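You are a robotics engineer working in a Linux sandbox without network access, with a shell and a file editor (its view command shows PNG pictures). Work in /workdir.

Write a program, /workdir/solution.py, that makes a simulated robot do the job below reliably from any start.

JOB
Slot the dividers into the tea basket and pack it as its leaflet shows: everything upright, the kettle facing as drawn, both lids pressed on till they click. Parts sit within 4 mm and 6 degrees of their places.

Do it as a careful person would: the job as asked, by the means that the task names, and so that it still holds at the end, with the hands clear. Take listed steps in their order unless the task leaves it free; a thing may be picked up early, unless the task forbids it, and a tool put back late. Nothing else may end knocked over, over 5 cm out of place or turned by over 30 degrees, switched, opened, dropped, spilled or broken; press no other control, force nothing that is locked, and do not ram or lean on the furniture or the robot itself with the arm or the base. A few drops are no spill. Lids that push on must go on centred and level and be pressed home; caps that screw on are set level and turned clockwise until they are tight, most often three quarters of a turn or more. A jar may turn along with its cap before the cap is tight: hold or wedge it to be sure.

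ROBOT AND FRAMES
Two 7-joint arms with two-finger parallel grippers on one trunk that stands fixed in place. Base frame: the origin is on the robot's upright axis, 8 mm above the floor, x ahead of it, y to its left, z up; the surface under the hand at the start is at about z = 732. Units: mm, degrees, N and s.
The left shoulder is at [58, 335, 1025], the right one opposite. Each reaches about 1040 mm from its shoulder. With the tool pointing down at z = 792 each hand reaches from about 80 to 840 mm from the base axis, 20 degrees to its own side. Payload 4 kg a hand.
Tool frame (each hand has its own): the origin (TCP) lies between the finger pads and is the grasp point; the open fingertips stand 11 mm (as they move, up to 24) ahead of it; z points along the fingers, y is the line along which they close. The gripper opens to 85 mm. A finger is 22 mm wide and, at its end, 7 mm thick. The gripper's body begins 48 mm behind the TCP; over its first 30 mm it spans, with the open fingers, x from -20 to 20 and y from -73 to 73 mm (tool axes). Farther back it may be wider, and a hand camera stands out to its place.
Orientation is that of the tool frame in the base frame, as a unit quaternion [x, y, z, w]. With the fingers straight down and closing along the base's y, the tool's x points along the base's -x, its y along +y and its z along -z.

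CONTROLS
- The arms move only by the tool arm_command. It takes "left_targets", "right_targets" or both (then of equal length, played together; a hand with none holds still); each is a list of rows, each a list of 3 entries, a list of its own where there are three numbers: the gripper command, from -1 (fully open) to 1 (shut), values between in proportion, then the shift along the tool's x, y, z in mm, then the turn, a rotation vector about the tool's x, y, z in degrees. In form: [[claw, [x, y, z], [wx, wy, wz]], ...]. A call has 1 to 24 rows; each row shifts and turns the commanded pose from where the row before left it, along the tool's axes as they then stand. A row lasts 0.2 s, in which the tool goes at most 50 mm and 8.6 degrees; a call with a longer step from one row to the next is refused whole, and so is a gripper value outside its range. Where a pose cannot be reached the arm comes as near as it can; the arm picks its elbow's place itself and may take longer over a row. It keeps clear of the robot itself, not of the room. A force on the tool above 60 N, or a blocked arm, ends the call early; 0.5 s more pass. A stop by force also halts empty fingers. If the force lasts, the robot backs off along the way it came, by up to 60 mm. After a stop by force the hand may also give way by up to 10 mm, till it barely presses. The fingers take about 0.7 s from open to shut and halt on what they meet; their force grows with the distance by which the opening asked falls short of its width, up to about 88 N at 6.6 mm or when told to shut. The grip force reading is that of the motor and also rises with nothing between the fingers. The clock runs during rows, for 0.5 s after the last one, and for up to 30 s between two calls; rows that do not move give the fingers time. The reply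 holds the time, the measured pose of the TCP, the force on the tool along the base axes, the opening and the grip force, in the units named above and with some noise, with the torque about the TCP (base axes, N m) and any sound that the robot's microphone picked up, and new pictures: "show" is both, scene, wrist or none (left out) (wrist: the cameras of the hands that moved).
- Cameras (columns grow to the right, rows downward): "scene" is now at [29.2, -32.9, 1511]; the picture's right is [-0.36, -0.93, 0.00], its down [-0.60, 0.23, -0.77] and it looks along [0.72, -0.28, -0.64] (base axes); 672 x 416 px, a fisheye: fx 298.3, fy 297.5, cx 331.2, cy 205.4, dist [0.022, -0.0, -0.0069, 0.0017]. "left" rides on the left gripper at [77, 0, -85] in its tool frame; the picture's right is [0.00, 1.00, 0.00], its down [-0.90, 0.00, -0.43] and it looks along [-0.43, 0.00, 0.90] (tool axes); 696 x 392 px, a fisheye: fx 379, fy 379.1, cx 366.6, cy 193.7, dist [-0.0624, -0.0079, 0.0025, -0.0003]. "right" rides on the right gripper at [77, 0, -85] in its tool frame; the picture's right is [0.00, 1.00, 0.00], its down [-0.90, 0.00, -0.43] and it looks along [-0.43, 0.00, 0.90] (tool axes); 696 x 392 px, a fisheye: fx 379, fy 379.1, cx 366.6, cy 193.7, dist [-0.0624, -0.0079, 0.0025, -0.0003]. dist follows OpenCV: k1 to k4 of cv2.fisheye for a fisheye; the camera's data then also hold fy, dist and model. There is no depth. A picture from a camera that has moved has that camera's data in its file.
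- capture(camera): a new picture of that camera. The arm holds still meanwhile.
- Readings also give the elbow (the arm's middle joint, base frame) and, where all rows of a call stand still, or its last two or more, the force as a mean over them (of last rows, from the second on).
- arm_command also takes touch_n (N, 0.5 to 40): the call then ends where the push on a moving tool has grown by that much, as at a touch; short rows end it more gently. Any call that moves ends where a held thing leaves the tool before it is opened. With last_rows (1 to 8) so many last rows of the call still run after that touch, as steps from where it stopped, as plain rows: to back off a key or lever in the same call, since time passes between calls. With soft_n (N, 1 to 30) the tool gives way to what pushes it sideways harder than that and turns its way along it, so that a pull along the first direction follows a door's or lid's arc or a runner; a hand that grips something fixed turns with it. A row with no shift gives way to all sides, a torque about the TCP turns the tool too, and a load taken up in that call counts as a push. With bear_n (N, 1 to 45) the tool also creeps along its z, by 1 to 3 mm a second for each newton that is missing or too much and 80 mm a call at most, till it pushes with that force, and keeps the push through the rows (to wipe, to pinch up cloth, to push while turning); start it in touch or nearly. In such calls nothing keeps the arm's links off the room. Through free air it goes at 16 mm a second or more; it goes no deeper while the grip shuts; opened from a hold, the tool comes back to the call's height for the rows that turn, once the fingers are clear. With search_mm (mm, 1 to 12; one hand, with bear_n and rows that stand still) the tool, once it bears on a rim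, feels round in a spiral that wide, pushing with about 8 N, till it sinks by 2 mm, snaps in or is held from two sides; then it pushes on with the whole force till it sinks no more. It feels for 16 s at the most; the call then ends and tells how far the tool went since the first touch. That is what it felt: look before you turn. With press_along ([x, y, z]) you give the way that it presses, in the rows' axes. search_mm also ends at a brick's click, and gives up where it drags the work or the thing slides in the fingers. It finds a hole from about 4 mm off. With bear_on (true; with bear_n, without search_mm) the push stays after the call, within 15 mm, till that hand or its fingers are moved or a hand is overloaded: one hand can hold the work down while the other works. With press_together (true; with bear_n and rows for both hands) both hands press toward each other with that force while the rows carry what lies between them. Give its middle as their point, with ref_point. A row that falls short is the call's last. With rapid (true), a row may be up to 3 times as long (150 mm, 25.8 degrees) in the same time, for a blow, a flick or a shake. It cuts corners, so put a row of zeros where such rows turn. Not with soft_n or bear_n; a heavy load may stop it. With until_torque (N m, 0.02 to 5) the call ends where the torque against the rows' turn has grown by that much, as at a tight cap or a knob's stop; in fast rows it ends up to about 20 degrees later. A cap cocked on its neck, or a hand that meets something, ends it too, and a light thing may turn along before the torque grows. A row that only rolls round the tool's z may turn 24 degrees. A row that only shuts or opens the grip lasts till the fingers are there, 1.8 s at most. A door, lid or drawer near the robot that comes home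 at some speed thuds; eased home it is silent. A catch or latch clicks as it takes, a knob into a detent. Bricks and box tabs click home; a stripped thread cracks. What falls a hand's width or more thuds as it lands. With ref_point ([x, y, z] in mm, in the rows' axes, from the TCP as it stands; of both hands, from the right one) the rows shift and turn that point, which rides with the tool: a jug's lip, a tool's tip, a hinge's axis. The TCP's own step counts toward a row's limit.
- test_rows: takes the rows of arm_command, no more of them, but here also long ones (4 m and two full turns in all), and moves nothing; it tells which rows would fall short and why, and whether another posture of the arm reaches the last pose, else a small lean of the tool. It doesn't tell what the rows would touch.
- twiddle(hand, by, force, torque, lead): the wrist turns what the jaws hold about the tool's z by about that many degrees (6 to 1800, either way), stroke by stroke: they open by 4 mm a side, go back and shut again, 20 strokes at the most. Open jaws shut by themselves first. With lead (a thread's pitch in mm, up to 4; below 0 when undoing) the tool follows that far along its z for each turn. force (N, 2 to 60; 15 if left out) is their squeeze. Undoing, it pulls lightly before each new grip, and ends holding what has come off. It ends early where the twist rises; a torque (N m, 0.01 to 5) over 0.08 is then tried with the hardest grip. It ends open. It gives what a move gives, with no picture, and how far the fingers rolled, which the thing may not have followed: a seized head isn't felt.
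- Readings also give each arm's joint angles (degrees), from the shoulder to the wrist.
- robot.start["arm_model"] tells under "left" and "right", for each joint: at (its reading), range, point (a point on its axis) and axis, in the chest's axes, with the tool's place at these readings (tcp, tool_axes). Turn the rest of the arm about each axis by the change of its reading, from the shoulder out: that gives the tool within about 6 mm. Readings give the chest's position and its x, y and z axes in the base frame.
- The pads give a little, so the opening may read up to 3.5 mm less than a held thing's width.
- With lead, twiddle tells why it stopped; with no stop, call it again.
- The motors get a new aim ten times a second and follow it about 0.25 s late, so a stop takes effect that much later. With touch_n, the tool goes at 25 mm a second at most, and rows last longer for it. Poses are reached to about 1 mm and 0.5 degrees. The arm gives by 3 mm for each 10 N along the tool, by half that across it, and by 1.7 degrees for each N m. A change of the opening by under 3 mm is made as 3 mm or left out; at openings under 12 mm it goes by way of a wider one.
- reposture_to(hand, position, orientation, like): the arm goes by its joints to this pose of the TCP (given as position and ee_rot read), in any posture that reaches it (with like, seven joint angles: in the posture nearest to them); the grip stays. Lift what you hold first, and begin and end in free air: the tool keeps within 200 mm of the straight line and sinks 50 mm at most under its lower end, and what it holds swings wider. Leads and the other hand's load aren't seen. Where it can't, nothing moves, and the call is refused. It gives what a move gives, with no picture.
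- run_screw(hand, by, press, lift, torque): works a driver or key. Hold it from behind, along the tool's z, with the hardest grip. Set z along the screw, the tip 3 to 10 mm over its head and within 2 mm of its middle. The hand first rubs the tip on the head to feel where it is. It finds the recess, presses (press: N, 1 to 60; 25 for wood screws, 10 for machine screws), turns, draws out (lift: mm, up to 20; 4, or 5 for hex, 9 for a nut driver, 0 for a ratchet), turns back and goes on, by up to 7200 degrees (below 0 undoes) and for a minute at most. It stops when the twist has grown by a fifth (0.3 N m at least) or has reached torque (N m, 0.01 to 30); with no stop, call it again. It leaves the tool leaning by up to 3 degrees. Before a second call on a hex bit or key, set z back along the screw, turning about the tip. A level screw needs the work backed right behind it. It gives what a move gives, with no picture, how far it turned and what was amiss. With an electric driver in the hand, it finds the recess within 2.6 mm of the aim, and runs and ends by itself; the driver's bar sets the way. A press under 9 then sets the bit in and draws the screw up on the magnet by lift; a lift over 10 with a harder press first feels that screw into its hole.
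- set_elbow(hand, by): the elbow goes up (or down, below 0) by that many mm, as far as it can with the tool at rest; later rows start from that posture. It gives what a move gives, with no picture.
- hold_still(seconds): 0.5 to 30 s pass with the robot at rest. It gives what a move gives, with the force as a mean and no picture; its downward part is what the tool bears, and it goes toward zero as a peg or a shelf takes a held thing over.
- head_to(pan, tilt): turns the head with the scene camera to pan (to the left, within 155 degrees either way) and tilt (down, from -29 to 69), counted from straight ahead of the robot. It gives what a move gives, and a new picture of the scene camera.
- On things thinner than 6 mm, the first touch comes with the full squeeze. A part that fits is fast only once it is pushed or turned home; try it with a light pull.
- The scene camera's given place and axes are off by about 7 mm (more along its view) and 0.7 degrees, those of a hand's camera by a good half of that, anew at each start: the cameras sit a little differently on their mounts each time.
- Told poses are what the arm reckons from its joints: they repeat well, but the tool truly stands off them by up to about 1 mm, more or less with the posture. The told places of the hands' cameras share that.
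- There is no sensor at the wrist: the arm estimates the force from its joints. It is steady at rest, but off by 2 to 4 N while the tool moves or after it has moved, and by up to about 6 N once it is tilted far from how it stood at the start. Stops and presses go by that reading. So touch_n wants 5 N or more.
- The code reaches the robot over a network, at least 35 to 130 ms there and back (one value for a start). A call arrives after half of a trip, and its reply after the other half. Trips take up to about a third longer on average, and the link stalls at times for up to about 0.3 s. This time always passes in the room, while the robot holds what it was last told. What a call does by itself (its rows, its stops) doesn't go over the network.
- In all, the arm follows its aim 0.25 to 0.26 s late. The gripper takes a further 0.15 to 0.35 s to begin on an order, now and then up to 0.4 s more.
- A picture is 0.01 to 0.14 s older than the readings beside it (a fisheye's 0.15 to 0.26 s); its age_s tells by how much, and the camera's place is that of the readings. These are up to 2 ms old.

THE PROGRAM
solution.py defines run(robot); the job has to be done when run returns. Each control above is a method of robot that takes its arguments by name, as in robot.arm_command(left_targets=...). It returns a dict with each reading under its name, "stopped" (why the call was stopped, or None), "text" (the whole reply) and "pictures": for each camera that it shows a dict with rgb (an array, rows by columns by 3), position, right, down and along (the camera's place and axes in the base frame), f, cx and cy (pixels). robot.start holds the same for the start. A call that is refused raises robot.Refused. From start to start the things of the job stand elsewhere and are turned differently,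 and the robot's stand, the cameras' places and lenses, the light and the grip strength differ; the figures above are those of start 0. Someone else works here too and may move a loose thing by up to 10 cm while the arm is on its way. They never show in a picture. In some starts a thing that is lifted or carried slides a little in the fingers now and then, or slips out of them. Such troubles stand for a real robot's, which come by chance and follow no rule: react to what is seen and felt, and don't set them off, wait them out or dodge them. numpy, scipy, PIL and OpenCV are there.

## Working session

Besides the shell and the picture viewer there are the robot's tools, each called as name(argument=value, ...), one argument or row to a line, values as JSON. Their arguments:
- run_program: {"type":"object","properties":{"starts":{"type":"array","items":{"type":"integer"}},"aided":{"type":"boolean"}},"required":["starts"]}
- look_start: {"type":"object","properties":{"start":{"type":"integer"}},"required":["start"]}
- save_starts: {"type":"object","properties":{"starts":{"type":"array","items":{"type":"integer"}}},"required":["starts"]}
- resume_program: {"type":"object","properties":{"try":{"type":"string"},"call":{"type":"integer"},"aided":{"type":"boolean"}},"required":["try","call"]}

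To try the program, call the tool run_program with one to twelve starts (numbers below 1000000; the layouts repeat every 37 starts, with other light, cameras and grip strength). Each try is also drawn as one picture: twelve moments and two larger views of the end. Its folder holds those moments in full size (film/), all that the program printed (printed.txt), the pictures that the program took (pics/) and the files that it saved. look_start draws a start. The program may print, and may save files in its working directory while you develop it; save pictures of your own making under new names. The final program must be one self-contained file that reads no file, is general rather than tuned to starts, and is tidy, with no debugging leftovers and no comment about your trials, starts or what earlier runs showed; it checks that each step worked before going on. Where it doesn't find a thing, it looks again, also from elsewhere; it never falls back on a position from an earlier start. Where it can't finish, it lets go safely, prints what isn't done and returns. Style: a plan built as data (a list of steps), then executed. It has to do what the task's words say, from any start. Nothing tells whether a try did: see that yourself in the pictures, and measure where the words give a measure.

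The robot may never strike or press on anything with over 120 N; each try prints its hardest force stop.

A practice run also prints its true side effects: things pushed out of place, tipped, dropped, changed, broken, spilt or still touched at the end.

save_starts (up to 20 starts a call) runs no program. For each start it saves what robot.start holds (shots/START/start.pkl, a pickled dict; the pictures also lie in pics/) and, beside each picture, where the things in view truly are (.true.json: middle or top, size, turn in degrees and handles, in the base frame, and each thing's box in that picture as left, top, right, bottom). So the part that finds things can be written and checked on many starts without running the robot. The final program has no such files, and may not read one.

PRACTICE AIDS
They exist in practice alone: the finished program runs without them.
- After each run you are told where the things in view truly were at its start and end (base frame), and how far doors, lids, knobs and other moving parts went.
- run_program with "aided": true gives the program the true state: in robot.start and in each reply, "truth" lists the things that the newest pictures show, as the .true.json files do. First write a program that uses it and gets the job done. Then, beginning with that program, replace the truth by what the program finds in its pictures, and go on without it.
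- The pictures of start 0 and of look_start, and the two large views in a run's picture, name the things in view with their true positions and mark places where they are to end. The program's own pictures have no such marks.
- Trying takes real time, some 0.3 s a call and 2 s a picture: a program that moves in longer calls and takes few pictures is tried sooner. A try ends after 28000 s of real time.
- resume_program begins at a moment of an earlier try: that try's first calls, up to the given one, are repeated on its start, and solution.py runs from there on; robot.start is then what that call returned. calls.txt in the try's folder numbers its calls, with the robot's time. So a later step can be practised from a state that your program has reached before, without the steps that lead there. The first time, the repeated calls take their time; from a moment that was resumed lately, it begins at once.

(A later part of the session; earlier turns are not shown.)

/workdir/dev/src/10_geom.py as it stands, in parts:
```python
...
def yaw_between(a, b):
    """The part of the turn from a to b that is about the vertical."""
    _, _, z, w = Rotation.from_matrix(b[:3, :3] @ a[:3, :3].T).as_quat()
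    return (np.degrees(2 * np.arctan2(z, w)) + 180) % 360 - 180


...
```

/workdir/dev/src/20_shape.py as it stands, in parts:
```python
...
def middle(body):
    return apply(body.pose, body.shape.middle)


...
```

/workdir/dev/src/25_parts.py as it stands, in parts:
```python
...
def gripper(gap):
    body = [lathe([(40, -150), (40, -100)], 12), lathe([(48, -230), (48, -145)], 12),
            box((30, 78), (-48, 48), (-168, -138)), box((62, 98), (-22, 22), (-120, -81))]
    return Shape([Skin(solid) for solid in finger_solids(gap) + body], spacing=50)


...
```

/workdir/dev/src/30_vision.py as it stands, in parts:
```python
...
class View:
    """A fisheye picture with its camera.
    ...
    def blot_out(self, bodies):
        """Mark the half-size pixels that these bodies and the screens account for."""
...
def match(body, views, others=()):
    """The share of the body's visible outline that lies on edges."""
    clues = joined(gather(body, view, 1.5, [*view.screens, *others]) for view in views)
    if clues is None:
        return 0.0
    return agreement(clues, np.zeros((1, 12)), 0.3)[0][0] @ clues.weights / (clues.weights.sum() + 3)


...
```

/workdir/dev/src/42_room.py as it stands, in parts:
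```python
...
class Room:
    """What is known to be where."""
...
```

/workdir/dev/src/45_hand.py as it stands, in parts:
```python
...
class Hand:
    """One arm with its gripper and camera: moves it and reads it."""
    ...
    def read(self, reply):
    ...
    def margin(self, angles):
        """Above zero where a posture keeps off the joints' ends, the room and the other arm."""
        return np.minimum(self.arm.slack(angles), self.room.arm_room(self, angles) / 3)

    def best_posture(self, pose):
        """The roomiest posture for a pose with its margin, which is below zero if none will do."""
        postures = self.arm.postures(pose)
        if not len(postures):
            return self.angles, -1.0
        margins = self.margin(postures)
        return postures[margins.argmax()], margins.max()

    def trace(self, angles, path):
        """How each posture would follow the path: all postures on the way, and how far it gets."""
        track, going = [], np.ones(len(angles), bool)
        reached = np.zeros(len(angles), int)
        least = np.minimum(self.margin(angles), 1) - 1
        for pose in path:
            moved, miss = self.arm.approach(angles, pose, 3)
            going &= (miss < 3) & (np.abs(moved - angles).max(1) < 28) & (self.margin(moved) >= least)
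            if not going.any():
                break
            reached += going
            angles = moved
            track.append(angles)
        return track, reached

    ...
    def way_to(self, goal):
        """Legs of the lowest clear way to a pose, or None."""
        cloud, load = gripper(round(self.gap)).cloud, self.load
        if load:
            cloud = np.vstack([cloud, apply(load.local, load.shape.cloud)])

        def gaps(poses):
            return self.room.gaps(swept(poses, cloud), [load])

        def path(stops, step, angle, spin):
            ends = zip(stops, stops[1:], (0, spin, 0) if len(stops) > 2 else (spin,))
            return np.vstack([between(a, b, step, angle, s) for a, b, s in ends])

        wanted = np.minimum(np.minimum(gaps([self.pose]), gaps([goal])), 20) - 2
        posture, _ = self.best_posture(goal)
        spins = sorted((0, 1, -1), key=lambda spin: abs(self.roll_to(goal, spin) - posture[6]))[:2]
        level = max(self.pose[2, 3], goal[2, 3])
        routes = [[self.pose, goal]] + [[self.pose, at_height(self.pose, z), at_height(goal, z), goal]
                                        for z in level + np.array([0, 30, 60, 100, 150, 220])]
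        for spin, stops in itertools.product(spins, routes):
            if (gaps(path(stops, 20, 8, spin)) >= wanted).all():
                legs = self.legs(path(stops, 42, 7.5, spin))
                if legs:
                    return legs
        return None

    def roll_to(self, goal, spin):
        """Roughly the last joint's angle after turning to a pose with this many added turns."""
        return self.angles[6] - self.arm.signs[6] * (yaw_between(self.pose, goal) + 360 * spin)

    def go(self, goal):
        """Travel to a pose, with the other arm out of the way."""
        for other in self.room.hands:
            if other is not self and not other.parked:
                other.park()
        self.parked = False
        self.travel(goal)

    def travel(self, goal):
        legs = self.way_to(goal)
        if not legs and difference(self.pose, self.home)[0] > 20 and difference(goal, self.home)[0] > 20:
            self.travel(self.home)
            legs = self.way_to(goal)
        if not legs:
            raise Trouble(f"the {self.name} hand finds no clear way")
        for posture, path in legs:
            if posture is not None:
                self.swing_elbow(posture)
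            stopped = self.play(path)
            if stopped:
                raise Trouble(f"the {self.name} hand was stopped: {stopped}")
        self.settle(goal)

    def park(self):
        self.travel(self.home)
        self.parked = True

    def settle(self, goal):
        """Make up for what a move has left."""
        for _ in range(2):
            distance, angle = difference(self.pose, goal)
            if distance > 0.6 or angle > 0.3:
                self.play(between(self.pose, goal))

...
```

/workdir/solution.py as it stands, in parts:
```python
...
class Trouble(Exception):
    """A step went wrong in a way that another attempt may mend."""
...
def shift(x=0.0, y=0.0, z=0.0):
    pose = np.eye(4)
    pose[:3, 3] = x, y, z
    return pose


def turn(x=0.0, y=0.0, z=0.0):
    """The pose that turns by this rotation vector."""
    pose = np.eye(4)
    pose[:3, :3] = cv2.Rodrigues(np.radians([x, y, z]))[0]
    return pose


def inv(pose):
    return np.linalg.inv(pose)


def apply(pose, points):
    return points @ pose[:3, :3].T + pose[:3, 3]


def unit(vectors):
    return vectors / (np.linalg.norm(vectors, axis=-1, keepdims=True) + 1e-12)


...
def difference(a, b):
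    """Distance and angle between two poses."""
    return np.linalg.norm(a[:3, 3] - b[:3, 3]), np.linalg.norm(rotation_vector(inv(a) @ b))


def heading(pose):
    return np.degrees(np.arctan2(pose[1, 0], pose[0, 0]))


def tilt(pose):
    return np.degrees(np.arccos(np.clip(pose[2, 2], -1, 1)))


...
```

```bash
cd /workdir/dev; python - <<'E'
s=open('src/45_hand.py').read()
old=s[s.index("    def best_posture"):s.index("    def trace(")]
new='''    def strain(self, pose):
        """How awkward a pose is for the arm; infinite if it can't be taken."""
        postures = self.arm.postures(pose)
        margins = self.margin(postures) if len(postures) else []
        return min((12 / (margin + 2) + rank / 3 for rank, margin in enumerate(margins) if margin > 0), default=np.inf)

'''
s=s.replace(old,new)
old=s[s.index("        posture, _ = self.best_posture(goal)"):s.index("        level = max(")]
new='''        roll = self.angles[6] - self.arm.signs[6] * yaw_between(self.pose, goal)
        spins = sorted((0, 1, -1), key=lambda spin: abs(roll - self.arm.signs[6] * 360 * spin))[:2]
'''
s=s.replace(old,new)
old=s[s.index("    def roll_to"):s.index("    def go(self")]
s=s.replace(old,"")
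s=s.replace('''    def park(self):''','''    def look_at(self, point, distance, yaw, pitch=22):
        """A picture of a point; the hand leans toward its shoulder if it can't get there otherwise."""
        hinge = unit(np.cross([0, 0, 1], self.arm.shoulder - point))
        for lean, farther in itertools.product((0, 12, 24, 36), (0, 50)):
            pose = (shift(*point) @ turn(*lean * hinge) @ turn(z=yaw) @ turn(y=180 - pitch)
                    @ shift(z=-distance - farther) @ inv(CAMERA))
            if self.strain(pose) < 4 and self.room.gaps(apply(pose, gripper(round(self.gap)).cloud)).min() > 20:
                self.go(pose, precise=False)
                return self.look()
        return None

    def park(self):''')
s=s.replace('''    def go(self, goal):''','''    def go(self, goal, precise=True):''')
s=s.replace('''        self.travel(goal)

    def travel''','''        self.travel(goal)
        if precise:
            self.settle(goal)

    def travel''')
s=s.replace('''                raise Trouble(f"the {self.name} hand was stopped: {stopped}")
        self.settle(goal)
''','''                raise Trouble(f"the {self.name} hand was stopped: {stopped}")
''')
open('src/45_hand.py','w').write(s)
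E
cat > src/50_survey.py <<'E'
# ---------------------------------------------------------------- finding things

LEVEL = (4, 4, 0, 0, 0, 4)
LOOSE = (4, 4, 4, 6, 6, 6)

# Where each hand looks, in the board's frame (x to the robot's right, y away from it), and from which side.
SURVEY = [("left", -100, -130, 0), ("left", -340, -60, 0), ("left", -310, 40, 70),
          ("right", 120, -140, 0), ("right", 330, -150, 0), ("right", 300, 80, 0),
          ("right", 460, 90, -20), ("right", 450, -20, -80)]


def spaced(low, high, step):
    """The middles of equal stretches, none longer than step, that fill a range."""
    ends = np.linspace(low, high, int(np.ceil((high - low) / step)) + 1)
    return (ends[1:] + ends[:-1]) / 2


def search(shape, poses, views, reach, spread, others=(), reaches=(8, 3, 1.5), keep=3):
    """The best fits of a shape that start within reach of one of the poses, as (match, pose)."""
    starts = []
    for _, pose in sorted((scan(Body(shape, pose), views, reach) for pose in poses), key=lambda found: -found[0]):
        if all(np.any(np.array(difference(pose, start)) > (12, 20)) for start in starts):
            starts.append(pose)
        if len(starts) == keep:
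            break
    return sorted((fit(Body(shape, pose), views, spread, others, reaches=reaches) for pose in starts),
                  key=lambda found: -found[0])


class Surveyor:
    """Fills the room with what the cameras show."""

    def __init__(self, robot, room):
        self.robot, self.room = robot, room
        self.hands = {hand.name: hand for hand in room.hands}
        self.basket = self.board = None

    def overview(self):
        """The basket and the furniture, roughly, from the head's camera."""
        for pan, tilt_down in ((0, 55), (-15, 50), (15, 60)):
            view = View(self.robot.head_to(pan=pan, tilt=tilt_down)["pictures"]["scene"], np.eye(4))
            view.blot_out([])
            poses = [shift(x, y, 745) @ turn(z=yaw) for x in spaced(350, 850, 100) for y in spaced(-300, 300, 100)
                     for yaw in range(-180, 0, 6)]
            score, basket = search(BASKET.shape, poses, [view], 52, (5, 5, 8, 0, 0, 3), reaches=(12, 6, 3))[0]
            if score > 0.33:
                break
        else:
            raise Trouble("the basket is not to be seen")
        self.basket = self.room.add(BASKET, basket)
        self.room.add(BASKET_FLOOR, basket, self.basket)
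        view.blot_out([self.basket])

        def best(kind, poses, reach, spread):
            return search(kind.shape, poses, [view], reach, spread, [self.basket], (12, 6, 3))[0][1]

        board = best(BOARD, [shift(x, y, 0) @ shift(*basket[:3, 3]) @ turn(z=yaw) for x in (-100, 0, 100)
                             for y in (-100, 0, 100) for yaw in range(-130, -50, 2)], 52, (5, 5, 0, 0, 0, 1))
        self.board = self.room.add(BOARD, board)
        self.room.add(TABLE, board, self.board)
        view.blot_out([self.basket, self.board])
        self.room.add(WALL, best(WALL, [board @ shift(x) @ turn(z=yaw) for x in spaced(520, 720, 40)
                                        for yaw in range(-6, 7, 2)], 20, (4, 4, 0, 0, 0, 1)), self.board)
        self.room.add(LEAFLET, best(LEAFLET, [board @ shift(x, y, -10) @ turn(z=yaw) for x in spaced(0, 320, 80)
                                              for y in (220, 300) for yaw in range(-12, 13, 3)],
                                    40, (5, 5, 0, 0, 0, 2)), self.board)

    def calibrate(self, hand):
        """Find a hand camera's error by looking at the basket from three sides."""
        views = [hand.look_at(middle(self.basket), 280, yaw * hand.side) for yaw in (180, 90, 10)]
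        views = [view for view in views if view]
        self.basket.set(self.seek_basket(views[-1:], 30, range(-4, 5, 2)))
        self.basket.set(calibrate(hand.mount, self.basket, views, ()))
        return views

    def seek_basket(self, views, reach, yaws):
        for view in views:
            view.blot_out([])
        offsets = spaced(-reach, reach, 60)
        poses = [shift(x, y) @ self.basket.pose @ turn(z=yaw) for x in offsets for y in offsets for yaw in yaws]
        return search(BASKET.shape, poses, views, 32, (4, 4, 0, 0, 0, 2))[0][1]

    def survey(self, name):
        hand, views = self.hands[name], []
        for x, y, yaw in (spot[1:] for spot in SURVEY if spot[0] == name):
            views.append(hand.look_at(apply(self.board.pose, np.array([x, y, 30])), 330,
                                      yaw + heading(self.board.pose) + 90))
        return [view for view in views if view]

    def get_bearings(self):
        for hand in self.hands.values():
            hand.park()
        self.overview()
        rough = self.basket.pose
        views = self.calibrate(self.hands["left"])
        self.board.set(self.basket.pose @ inv(rough) @ self.board.pose)
        views += self.survey("left") + self.calibrate(self.hands["right"]) + self.survey("right")
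        return views


E
cat > build.sh <<'E'
#!/bin/bash
cd /workdir/dev; cat src/*.py "$@" > ../solution.py; python -m py_compile ../solution.py && wc -l ../solution.py
E
chmod +x build.sh
cat > x_log.py <<'E'


import pickle, time
LOG=[]
_look=Hand.look
_vinit=View.__init__
def vinit(self,picture,mount,screens=()):
    _vinit(self,picture,mount,screens); self.picture=picture
View.__init__=vinit
def look(self):
    v=_look(self); v.index=len(LOG); LOG.append(dict(hand=self.name,picture=v.picture,tool=self.pose,gap=self.gap,mount=self.mount.copy())); return v
Hand.look=look
def ps(p): return '(%.1f %.1f %.1f y%.1f t%.1f)'%(*p[:3,3],heading(p),tilt(p))
E
cat > x_survey.py <<'E'
def run(robot):
    t=time.time()
    room=Room(); H=[Hand(robot,n,room) for n in ('left','right')]
    S=Surveyor(robot,room); scene=[]
    h=robot.head_to
    class Rb:
        def head_to(s,**k):
            r=h(**k); scene.append(r); return r
    S.robot=Rb()
    try: views=S.get_bearings()
    except Trouble as e: print('TROUBLE',e); views=[]
    truth={}
    for r in (robot.start,*scene):
        for k in r.get('truth',[]): truth[k['name'],tuple(k['centre'])]=k
    pickle.dump(dict(log=LOG,scene=[r['pictures']['scene'] for r in scene],truth=list(truth.values()),parts=[(p.kind.name,p.pose) for p in room.parts],mounts={h.name:h.mount for h in H}),open('log.pkl','wb'))
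    print(len(views),ps(S.basket.pose),[round(match(S.basket,[v]),2) for v in views[:3]+views[6:9]],round(time.time()-t))
E
./build.sh x_log.py x_survey.py
```

```text
1130 ../solution.py
```

run_program(
  starts=[7,11],
  aided=true,
)

```text
start 7: the program ran to its end; ended at 75 s after 54 calls; force stops 0; side effects: none; picture: runs/009_start7/film.png
truly, at the start (base frame, mm): purple tea basket middle [550.0, 13.0, 779.0], turned -90.0 degrees; short yellow divider middle [515.0, 441.0, 778.0], turned 0.0 degrees; notched blue divider middle [515.0, 407.0, 778.0], turned 0.0 degrees; short yellow divider middle [515.0, 373.0, 778.0], turned 0.0 degrees; plain white divider middle [515.0, 339.0, 778.0], turned 0.0 degrees; small travel kettle middle [574.0, 256.0, 811.0], turned -90.0 degrees; small tea glass middle [625.0, -227.0, 793.0], turned 90.0 degrees; small fluted cup middle [525.0, -227.0, 783.0], turned 90.0 degrees; small tea glass middle [621.0, -306.0, 793.0], turned -155.0 degrees; small fluted cup middle [568.0, -399.0, 783.0], turned -178.0 degrees; square sugar tub middle [449.0, -237.0, 780.0], turned 104.0 degrees; blue tissue pack middle [389.0, -153.0, 790.0], turned -132.0 degrees; black kettle lid middle [365.0, 247.0, 766.0], turned -62.0 degrees; pink tub lid middle [392.0, -391.0, 757.0], turned -45.0 degrees; wooden packing board middle [515.0, 28.0, 745.0], turned -90.0 degrees; divider stand middle [515.0, 390.0, 759.0], turned -90.0 degrees
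truly, at the end (base frame, mm): purple tea basket middle [550.0, 13.0, 779.0], turned -90.0 degrees; short yellow divider middle [515.0, 441.0, 778.0], turned 0.0 degrees; notched blue divider middle [515.0, 407.0, 778.0], turned 0.0 degrees; short yellow divider middle [515.0, 373.0, 778.0], turned 0.0 degrees; plain white divider middle [515.0, 339.0, 778.0], turned 0.0 degrees; small travel kettle middle [574.0, 256.0, 811.0], turned -90.0 degrees; small tea glass middle [625.0, -227.0, 793.0], turned 90.0 degrees; small fluted cup middle [525.0, -227.0, 783.0], turned 90.0 degrees; small tea glass middle [621.0, -306.0, 793.0], turned -155.0 degrees; small fluted cup middle [568.0, -399.0, 783.0], turned -178.0 degrees; square sugar tub middle [449.0, -237.0, 780.0], turned 104.0 degrees; blue tissue pack middle [389.0, -153.0, 790.0], turned -132.0 degrees; black kettle lid middle [365.0, 247.0, 766.0], turned -62.0 degrees; pink tub lid middle [392.0, -391.0, 757.0], turned -45.0 degrees; divider stand middle [515.0, 390.0, 759.0], turned -90.0 degrees
14 (550.3 12.5 749.6 y-90.0 t0.0) [np.float64(0.69), np.float64(0.6), np.float64(0.61), np.float64(0.84), np.float64(0.84), np.float64(0.83)] 57

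start 11: the program ran to its end; ended at 76 s after 54 calls; force stops 0; side effects: none; picture: runs/009_start11/film.png
truly, at the start (base frame, mm): purple tea basket middle [510.0, -165.0, 775.0], turned -99.0 degrees; short yellow divider middle [540.0, 264.0, 775.0], turned -9.0 degrees; notched blue divider middle [535.0, 230.0, 775.0], turned -9.0 degrees; short yellow divider middle [530.0, 197.0, 775.0], turned -9.0 degrees; plain white divider middle [525.0, 163.0, 775.0], turned -9.0 degrees; small travel kettle middle [571.0, 72.0, 808.0], turned -99.0 degrees; small tea glass middle [576.0, -474.0, 789.0], turned 19.0 degrees; small fluted cup middle [453.0, -380.0, 780.0], turned 42.0 degrees; small tea glass middle [563.0, -581.0, 789.0], turned -152.0 degrees; small fluted cup middle [430.0, -650.0, 763.0], turned -10.0 degrees; square sugar tub middle [336.0, -280.0, 777.0], turned 139.0 degrees; blue tissue pack middle [356.0, -191.0, 787.0], turned -117.0 degrees; black kettle lid middle [361.0, -82.0, 763.0], turned -176.0 degrees; pink tub lid middle [257.0, -457.0, 750.0], turned -168.0 degrees; wooden packing board middle [478.0, -144.0, 742.0], turned -99.0 degrees; divider stand middle [533.0, 213.0, 756.0], turned -99.0 degrees
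truly, at the end (base frame, mm): purple tea basket middle [510.0, -165.0, 775.0], turned -99.0 degrees; short yellow divider middle [540.0, 264.0, 775.0], turned -9.0 degrees; notched blue divider middle [535.0, 230.0, 775.0], turned -9.0 degrees; short yellow divider middle [530.0, 197.0, 775.0], turned -9.0 degrees; plain white divider middle [525.0, 163.0, 775.0], turned -9.0 degrees; small travel kettle middle [571.0, 72.0, 808.0], turned -99.0 degrees; small tea glass middle [576.0, -474.0, 789.0], turned 19.0 degrees; small fluted cup middle [453.0, -380.0, 780.0], turned 42.0 degrees; small tea glass middle [563.0, -581.0, 789.0], turned -152.0 degrees; small fluted cup middle [430.0, -650.0, 763.0], turned -10.0 degrees; square sugar tub middle [336.0, -280.0, 777.0], turned 139.0 degrees; blue tissue pack middle [356.0, -191.0, 787.0], turned -117.0 degrees; black kettle lid middle [361.0, -82.0, 763.0], turned -176.0 degrees; pink tub lid middle [257.0, -457.0, 750.0], turned -168.0 degrees; divider stand middle [533.0, 213.0, 756.0], turned -99.0 degrees; chrome thumb nut middle [622.0, 370.0, 746.0], turned 81.0 degrees
14 (509.7 -164.7 747.3 y-98.7 t0.0) [np.float64(0.81), np.float64(0.7), np.float64(0.74), np.float64(0.83), np.float64(0.79), np.float64(0.81)] 59
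```

```bash
cd /workdir; ls dev dev/src runs; wc -l dev/src/*.py
```

```text
dev:
build.sh
cal7.pkl
dbg.py
joint.py
kin0.py
kin1.py
lib0.py
m.py
mont.py
old
rect.py
src
summ.py
summ.txt
t.py
t_arm.py
t_cal.py
t_cal2.py
t_rect.py
t_shapes.py
x_geo.py
x_log.py
x_survey.py

dev/src:
00_head.py
10_geom.py
20_shape.py
25_parts.py
30_vision.py
40_arm.py
42_room.py
45_hand.py
50_survey.py

runs:
002_start1
004_start7
005_start0
005_start3
005_start5
005_start8
006_start15
007_start7
008_start7
009_start11
009_start7
   20 dev/src/00_head.py
   84 dev/src/10_geom.py
  153 dev/src/20_shape.py
  158 dev/src/25_parts.py
  244 dev/src/30_vision.py
   88 dev/src/40_arm.py
   68 dev/src/42_room.py
  186 dev/src/45_hand.py
  100 dev/src/50_survey.py
 1101 total
```

```bash
cd /workdir/dev; cat src/00_head.py src/10_geom.py src/20_shape.py
```

```text
"""Pack the tea basket as its leaflet shows.

The parts are found by fitting edge models to the hand cameras' pictures. Each part is then
moved by a planned grasp; one that has fallen over is first stood up on the board. Lengths
are in mm, angles in degrees, and poses are 4x4 matrices in the base frame unless noted.
"""
import functools
import itertools
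from collections import namedtuple

import cv2
import numpy as np
from scipy.spatial import ConvexHull
from scipy.spatial.transform import Rotation


class Trouble(Exception):
    """A step went wrong in a way that another attempt may mend."""


# ---------------------------------------------------------------- poses

def shift(x=0.0, y=0.0, z=0.0):
    pose = np.eye(4)
    pose[:3, 3] = x, y, z
    return pose


def turn(x=0.0, y=0.0, z=0.0):
    """The pose that turns by this rotation vector."""
    pose = np.eye(4)
    pose[:3, :3] = cv2.Rodrigues(np.radians([x, y, z]))[0]
    return pose


def inv(pose):
    return np.linalg.inv(pose)


def apply(pose, points):
    return points @ pose[:3, :3].T + pose[:3, 3]


def swept(poses, points):
    """The points as they lie at each of the poses, all in one list."""
    poses = np.asarray(poses)
    return (points @ poses[:, :3, :3].transpose(0, 2, 1) + poses[:, None, :3, 3]).reshape(-1, 3)


def unit(vectors):
    return vectors / (np.linalg.norm(vectors, axis=-1, keepdims=True) + 1e-12)


def rotation_vector(matrix):
    return Rotation.from_matrix(matrix[..., :3, :3]).as_rotvec(degrees=True)


def difference(a, b):
    """Distance and angle between two poses."""
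    return np.linalg.norm(a[:3, 3] - b[:3, 3]), np.linalg.norm(rotation_vector(inv(a) @ b))


def heading(pose):
    return np.degrees(np.arctan2(pose[1, 0], pose[0, 0]))


def tilt(pose):
    return np.degrees(np.arccos(np.clip(pose[2, 2], -1, 1)))


def at_height(pose, z):
    return shift(z=z - pose[2, 3]) @ pose


def nudged(pose, twist, pivot):
    """The pose turned about the pivot by twist[3:] and shifted by twist[:3]."""
    return shift(*(pivot + twist[:3])) @ turn(*twist[3:]) @ shift(*-pivot) @ pose


def yaw_between(a, b):
    """The part of the turn from a to b that is about the vertical."""
    _, _, z, w = Rotation.from_matrix(b[:3, :3] @ a[:3, :3].T).as_quat()
    return (np.degrees(2 * np.arctan2(z, w)) + 180) % 360 - 180


def between(a, b, step=40.0, angle=8.0, spin=0):
    """Poses on the straight way from a (left out) to b.

    The turn about the vertical is made evenly and apart from the rest, so that an upright
    load stays upright; spin adds whole turns to it.
    """
    yaw = yaw_between(a, b) + 360 * spin
    lean = rotation_vector(turn(z=-yaw)[:3, :3] @ b[:3, :3] @ a[:3, :3].T)
    way = b[:3, 3] - a[:3, 3]
    count = max(np.linalg.norm(way) / step, np.hypot(yaw, np.linalg.norm(lean)) / angle, 1)
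    share = np.linspace(0, 1, int(np.ceil(count)) + 1)[1:, None]
    turns = (Rotation.from_rotvec(share * [0, 0, yaw], degrees=True)
             * Rotation.from_rotvec(share * lean, degrees=True))
    poses = np.tile(np.eye(4), (len(share), 1, 1))
    poses[:, :3, :3] = turns.as_matrix() @ a[:3, :3]
    poses[:, :3, 3] = a[:3, 3] + share * way
    return poses


# ---------------------------------------------------------------- shapes

Skin = namedtuple("Skin", "rings tint solid", defaults=[(0, 0, 0), True])
Body = namedtuple("Body", "shape pose")


def circle(radius, z, count=48):
    angle = np.linspace(0, 2 * np.pi, count, endpoint=False)
    return np.stack([radius * np.cos(angle), radius * np.sin(angle), np.full(count, z)], 1)


def rounded(half_x, half_y, radius, z, count=6):
    """A rectangle with round corners."""
    corners = []
    for quarter, (sx, sy) in enumerate([(1, 1), (-1, 1), (-1, -1), (1, -1)]):
        angle = (quarter + np.linspace(0, 1, count)) * np.pi / 2
        corners.append(np.stack([sx * (half_x - radius) + radius * np.cos(angle),
                                 sy * (half_y - radius) + radius * np.sin(angle), np.full(count, z)], 1))
    return np.vstack(corners)


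def lathe(profile, count=48):
    return np.array([circle(radius, z, count) for radius, z in profile])


def squarish(profile):
    return np.array([rounded(half, half, radius, z) for half, radius, z in profile])


def box(xs, ys, zs):
    (x0, x1), (y0, y1) = sorted(xs), sorted(ys)
    return np.array([[[x0, y0, z], [x1, y0, z], [x1, y1, z], [x0, y1, z]] for z in sorted(zs)], float)


def plate(polygon, thickness):
    """A slab in the x-z plane from an anticlockwise outline."""
    return np.array([[[x, y, z] for x, z in polygon] for y in (thickness / 2, -thickness / 2)], float)


def tube(path, radius, normal, count=16):
    """A round bar along a path that lies in the plane with this normal."""
    path = np.array(path, float)
    ways = unit(np.diff(path, axis=0))
    ways = unit(np.vstack([ways[:1], ways]) + np.vstack([ways, ways[-1:]]))
    x, y, _ = circle(radius, 0, count).T
    return np.array([p + np.outer(x, normal) + np.outer(y, np.cross(way, normal)) for p, way in zip(path, ways)])


def surface(points):
    """Points spread over the convex hull of these."""
    spread = []
    for corners in points[ConvexHull(points).simplices]:
        count = int(np.linalg.norm(corners - np.roll(corners, 1, 0), axis=1).max() / 7) + 1
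        a, b = np.triu_indices(count + 1)
        spread.append(np.column_stack([a, b - a, count - b]) @ corners / count)
    points = np.vstack([points, *spread])
    return points[np.unique(np.floor(points / 7), axis=0, return_index=True)[1]]


def planes_around(points):
    """Rows (normal, offset) of a convex solid that encloses the points."""
    normals = ConvexHull(points).equations[:, :3]
    normals = normals[np.unique(np.round(normals * 3.6) + 0.0, axis=0, return_index=True)[1]]
    normals = np.vstack([normals, np.eye(3), -np.eye(3)])
    return np.column_stack([normals, -(points @ normals.T).max(0)])


def convex_edges(skin, spacing):
    """Samples on a skin's convex edges: point, way, two face normals, length."""
    rings = skin.rings
    onward = np.roll(rings, -1, 1)
    faces = unit(np.cross(onward[1:] - rings[:-1], rings[1:] - onward[:-1]))
    ends = faces[[0, -1]]
    if skin.solid:
        ends[:] = (unit(np.cross(rings[[0, -1]], onward[[0, -1]]).sum(1)) * [[-1], [1]])[:, None]
    capped = np.concatenate([ends[:1], faces, ends[1:]])
    pairs = [(rings, rings[:-1]), (onward, rings[1:]),
             (capped[1:], np.roll(faces, 1, 1)), (capped[:-1], faces)]
    start, end, left, right = (np.vstack([a.reshape(-1, 3), b.reshape(-1, 3)]) for a, b in pairs)
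    keep = np.sum(np.cross(left, right) * (end - start), 1) > 1e-6
    start, end, left, right = start[keep], end[keep], left[keep], right[keep]
    length = np.linalg.norm(end - start, axis=1)
    count = np.ceil(length / spacing).astype(int)
    edge = np.repeat(np.arange(len(count)), count)
    share = (np.concatenate([np.arange(n) for n in count]) + 0.5) / count[edge]
    return np.column_stack([start[edge] + share[:, None] * (end - start)[edge], unit(end - start)[edge],
                            left[edge], right[edge], (length / count)[edge]])


class Shape:
    """Edges that show in pictures, and convex hulls that hide things and must not be hit.

    A skin is drawn over rings of points. A solid one is closed at both ends and has a hull;
    its tint is the way in RGB in which its colour differs from what is usually behind it.
    """

    def __init__(self, skins, solids=(), clear=False, spacing=3.0):
        edges = [convex_edges(skin, spacing) for skin in skins]
        self.owners = np.repeat(np.arange(len(skins)), [len(e) for e in edges])
        self.points, self.ways, self.left, self.right, self.lengths = np.split(np.vstack(edges), [3, 6, 9, 12], 1)
        self.sharp = np.sum(self.left * self.right, 1) < 0.7
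        self.tints = unit(np.array([skin.tint for skin in skins], np.float32))[self.owners]
        self.clear = clear
        self.solids = dict([(i, skin.rings.reshape(-1, 3)) for i, skin in enumerate(skins) if skin.solid]
                           + [(i, rings.reshape(-1, 3)) for i, rings in enumerate(solids, len(skins))])
        self.hulls = {owner: planes_around(points) for owner, points in self.solids.items()}
        self.corners = np.vstack(list(self.solids.values()))
        self.middle = (self.corners.min(0) + self.corners.max(0)) / 2
        self.radius = np.linalg.norm(self.corners - self.middle, axis=1).max()

    def clouds(self):
        return {owner: surface(points) for owner, points in self.solids.items()}

    def cloud(self):
        return np.vstack(list(self.clouds.values()))

    def showing(self, eye):
        """The edge samples that show from a point in the shape's frame, and which are on an outline."""
        sight = eye - self.points
        left, right = np.sum(sight * self.left, 1) > 0, np.sum(sight * self.right, 1) > 0
        index = np.flatnonzero((left != right) | self.sharp & left)
        if not self.clear:
            index = index[~self.hides(self.points[index], eye, -0.7, self.owners[index])]
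        return index, (left != right)[index]

    def hides(self, points, eye, grow, owners=-1):
        hidden = np.zeros(len(points), bool)
        for owner, planes in self.hulls.items():
            at_point = points @ planes[:, :3].T + planes[:, 3] - grow
            at_eye = planes[:, :3] @ eye + planes[:, 3] - grow
            crossing = at_point / (at_point - at_eye + 1e-12)
            enter = np.where(at_point > 0, crossing, 0).max(1)
            leave = np.where(at_eye > 0, crossing, 1).min(1)
            hidden |= (enter < leave) & ~((at_point > 0) & (at_eye > 0)).any(1) & (owners != owner)
        return hidden

    def distance(self, points):
        """A lower bound of each point's distance from the hulls; below zero inside."""
        return np.min([(points @ planes[:, :3].T + planes[:, 3]).max(-1) for planes in self.hulls.values()], 0)


def middle(body):
    return apply(body.pose, body.shape.middle)


def heights(body):
    """The body's lowest and highest z."""
    z = apply(body.pose, body.shape.corners)[:, 2]
    return z.min(), z.max()
```

```bash
cd /workdir/dev; cat src/25_parts.py
```

```text
# ---------------------------------------------------------------- the gripper

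DOWN = turn(y=180)
CAMERA = shift(77, 0, -85) @ turn(y=-25.5)
LIGHT, DARK = (1, 1, 1), (-1, -1, -1)


def fingertip(gap):
    """How far the fingertips stand ahead of the TCP at this opening."""
    return np.sqrt(57.5 ** 2 - (gap / 2 - 5.7) ** 2) - 33


def finger_solids(gap):
    inner, tip = gap / 2, fingertip(gap)
    links = [(6, -80), (60 + gap / 7, -92), (60 + gap / 7, -66), (inner + 30, tip - 42),
             (inner + 12, tip - 37), (inner + 2, tip - 37)]
    finger = [box((-11, 11), (inner, inner + 7), (tip - 38, tip)),
              box((-7, 7), (inner + 7, inner + 12), (tip - 38, tip - 5)), apply(turn(z=90), plate(links, 36))]
    return [*finger, *(apply(turn(z=180), solid) for solid in finger), box((-24, 24), (-42, 42), (-105, -48))]


@functools.lru_cache(None)
def fingers(gap):
    """What of the gripper hides things from its own camera."""
    return Shape([Skin(solid) for solid in finger_solids(gap)], spacing=50)


@functools.lru_cache(None)
def gripper(gap):
    body = [lathe([(40, -150), (40, -100)], 12), lathe([(48, -230), (48, -145)], 12),
            box((30, 78), (-48, 48), (-168, -138)), box((62, 98), (-22, 22), (-120, -81))]
    return Shape([Skin(solid) for solid in finger_solids(gap) + body], spacing=50)


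def pads(gap):
    inner, tip = gap / 2 - 0.2, fingertip(gap)
    return Shape([Skin(box((-10.85, 10.85), (side * (inner + a), side * (inner + b)), (tip - 38.8, tip - 4.9)), tint)
                  for side in (1, -1) for a, b, tint in ((0, 1.55, DARK), (1.55, 6.6, (0, 0, 0)))], spacing=2)


# ---------------------------------------------------------------- the things

Grasp = namedtuple("Grasp", "pose width cost")
Kind = namedtuple("Kind", "name shape symmetry squeeze top_grasps side_grasps rests", defaults=[1, 0, (), (), ()])
Kind.__doc__ = """symmetry counts the turns about z that leave it alike; squeeze is how far the pads are shut past it;
rests are the poses in which it can lie when it has fallen over."""

FLOOR = 5.0
FIRM = 8


def grasps(points, width, yaws=(0,), pitches=(0, -15, 15, -30, 30), cost=0, pitch_cost=0.2):
    """Grasps that lay the pads on these points, the first ones preferred. Pitch 0 comes from the thing's top."""
    return [Grasp(shift(*point) @ turn(z=yaw) @ turn(y=180 + pitch) @ shift(z=10 - fingertip(width)), width,
                  cost + rank + abs(pitch) * pitch_cost)
            for rank, point in enumerate(points) for yaw in yaws for pitch in pitches]


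def side_grasps(levels, width, yaws=(0,)):
    pitches = [sign * pitch for pitch in (45, 55, 35, 65, 90, 78, 102) for sign in (1, -1)]
    return grasps([(0, 0, z) for z in levels], width, yaws, pitches, pitch_cost=0)


def divider(name, half, tint, low_notches=(), high_notches=()):
    outline = [(-half, 3), (3 - half, 0)]
    for x in low_notches:
        outline += [(x - 1.8, 0), (x - 1.8, 22), (x + 1.8, 22), (x + 1.8, 0)]
    outline += [(half - 3, 0), (half, 3), (half, 44)]
    for x in high_notches:
        outline += [(x + 4, 44), (x + 1.8, 39), (x + 1.8, 22), (x - 1.8, 22), (x - 1.8, 39), (x - 4, 44)]
    outline += [(-half, 44)]
    holds = grasps([(x, 0, 32) for x in (-20, 20, -45, 45)], 3, pitches=(0, -15, 15))
    return Kind(name, Shape([Skin(plate(outline, 3), tint)]), 2, FIRM, holds)


def basket_shape():
    purple = (-0.2, -0.8, 1)
    wall = np.array([rounded(140, 97, 9.4, 0), rounded(143, 100, 12.4, 0),
                     rounded(143, 100, 12.4, 53), rounded(140, 97, 9.4, 53)])
    handle = tube([(143, -56.4, 49.2), (161.7, -42.6, 53), (163.7, -36.6, 53),
                   (163.7, 36.6, 53), (161.7, 42.6, 53), (143, 56.4, 49.2)], 3, (0, 0, 1))
    half = [box((140, 143), (-96, 96), (0, 53)), box((-139, 139), (97, 100), (0, 53)),
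            handle[:2], handle[1:5], handle[4:]]
    return Shape([Skin(rings, purple, False) for rings in (wall, handle, apply(turn(z=180), handle))],
                 half + [apply(turn(z=180), solid) for solid in half], spacing=4)


def glass_shape():
    ring = [(26.7 + 1.2 * np.sin(a), 82.8 - 1.2 * np.cos(a)) for a in np.linspace(0, 2.25 * np.pi, 10)]
    return Shape([Skin(lathe([(15, 0), (20.5, 0), (27.3, 81)]), solid=False), Skin(lathe(ring), DARK, False)],
                 [lathe([(20.5, 0), (28, 84)])], clear=True)


def kettle_shape():
    body = lathe([(48, 0), (49, 8), (51.5, 30), (51.2, 55), (47.5, 80), (42.6, 103), (37.3, 120.5)])
    mouth = lathe([(36.5, 120.5), (35.5, 120.5), (36.5, 116)])
    path = [(-46.5, 108.5), (-68, 110), (-78, 108), (-84.4, 103), (-86.4, 96),
            (-86.4, 40), (-84.4, 33), (-78, 28), (-71, 26), (-57, 21)]
    handle = tube([(0, y, z) for y, z in path], 7.5, (1, 0, 0))
    spout = np.array([[(-0.2, 44, 88), (0.2, 44, 88), (0, 47, 88)], [(-16, 35, 120), (16, 35, 120), (0, 62.5, 120)]])
    return Shape([Skin(body), Skin(mouth, LIGHT, False), Skin(handle, DARK, False), Skin(spout)],
                 [handle[:2], handle[1:5], handle[4:6], handle[5:9], handle[8:]], spacing=4)


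BASKET = Kind("basket", basket_shape())
BOARD = Kind("board", Shape([Skin(box((-430, 430), (-160, 160), (-10, 0)), (1, -0.5, -0.5))], spacing=10))
TABLE = Kind("table", Shape([Skin(box((-2000, 2000), (-2000, 2000), (-100, -10)))], spacing=4000))
BASKET_FLOOR = Kind("basket floor", Shape([Skin(box((-140, 140), (-97, 97), (0, FLOOR)))], spacing=300))
SUPPORTS = (TABLE, BOARD, BASKET_FLOOR)
WALL = Kind("wall", Shape([Skin(plate([(0, -11), (1, -11), (1, -10), (0, -10)], 460), solid=False)],
                          [box((0, 300), (-1500, 1500), (-100, 1500))], clear=True, spacing=10))
LEAFLET = Kind("leaflet", Shape([Skin(apply(turn(x=-27), box((-210, 210), (0, 3), (1, 297))), LIGHT)], spacing=10))
TRUNK = Kind("robot's trunk", Shape([Skin(box((-200, 120), (-270, 270), (0, 1090)))], spacing=2000))
STAND = Kind("divider stand", Shape([Skin(box((-40, 40), (-63, 63), (0, 18)))]))
WHITE = divider("white divider", 96.4, LIGHT)
BLUE = divider("blue divider", 96.4, (-1, 0, 1), high_notches=(32.7, -32.7))
YELLOW = divider("yellow divider", 70.3, (1, 1, -1), low_notches=(0,))
CUP = Kind("cup", Shape([Skin(lathe([(17.4, 0), (24.8, 10), (27.6, 30), (26.3, 56), (28, 64), (27.6, 66)]), LIGHT),
                         Skin(lathe([(27, 66), (25, 65.5), (23.5, 60)]), LIGHT, False)]),
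           24, 3.5, grasps([(0, 0, 58), (0, 0, 62)], 55), side_grasps((38, 46), 55), [turn(y=90)])
GLASS = Kind("glass", glass_shape(), 24, 3.5, grasps([(0, 0, 72), (0, 0, 78)], 55),
             side_grasps((48, 58), 51), [turn(y=85)])
TUB = Kind("sugar tub", Shape([Skin(squarish([(22.1, 9.5, 0), (24.5, 10.7, 60.3)]), LIGHT)]),
           4, 3.5, grasps([(0, 0, 57)], 49), side_grasps((34, 42), 47.5), [turn(y=87.7)])
PINK_LID = Kind("pink lid", Shape([Skin(squarish([(27.8, 12.4, 0), (27.8, 12.4, 12.5)]), (1, -0.3, 0))]),
                4, 4, grasps([(0, 0, 12.5), (0, 0, 15)], 56))
TISSUES = Kind("tissue pack", Shape([Skin(box((-25.6, 25.6), (-13.8, 13.8), (0, 80)))]), 2, 2,
               grasps([(0, 0, 66), (0, 0, 74)], 28) + grasps([(0, 0, 70)], 52, (90,), cost=2),
               side_grasps((44, 54), 52, (90,)) + side_grasps((44, 54), 28), [turn(x=90), turn(y=90)])
KETTLE = Kind("kettle", kettle_shape(), 1, FIRM, grasps([(0, -76, 104)], 15, (90, -90)))
KETTLE_LID = Kind("kettle lid", Shape([Skin(lathe([(38.5, 8.5), (38.5, 11), (17, 17.3)]), DARK),
                                       Skin(lathe([(9.4, 17.3), (9.4, 31.3), (8.4, 32.3)], 24), DARK),
                                       Skin(lathe([(32, 0), (32, 8.5)]), DARK)]),
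                  24, 6, grasps([(0, 0, 29.5)], 19))


# ---------------------------------------------------------------- the plan

Step = namedtuple("Step", "kind on place clicks", defaults=[False])

# Places are in the frame of what carries them. The basket's x points to its end with the small cells.
PLAN = [
    Step(WHITE, BASKET, shift(-4.5, 0, FLOOR) @ turn(z=90)),
    Step(BLUE, BASKET, shift(68.5, 0, FLOOR) @ turn(z=90)),
    Step(YELLOW, BASKET, shift(68.5, 32.7, FLOOR)),
    Step(YELLOW, BASKET, shift(68.5, -32.7, FLOOR)),
    Step(CUP, BASKET, shift(32, 0, FLOOR)),
    Step(CUP, BASKET, shift(105, 0, FLOOR)),
    Step(TUB, BASKET, shift(32, -65.6, FLOOR)),
    Step(PINK_LID, TUB, shift(z=50), clicks=True),
    Step(TISSUES, BASKET, shift(105, -65.6, FLOOR)),
    Step(GLASS, BASKET, shift(32, 65.6, FLOOR)),
    Step(GLASS, BASKET, shift(105, 65.6, FLOOR)),
    Step(KETTLE, BASKET, shift(-73, 15.5, FLOOR)),
    Step(KETTLE_LID, KETTLE, shift(z=112), clicks=True),
]
```

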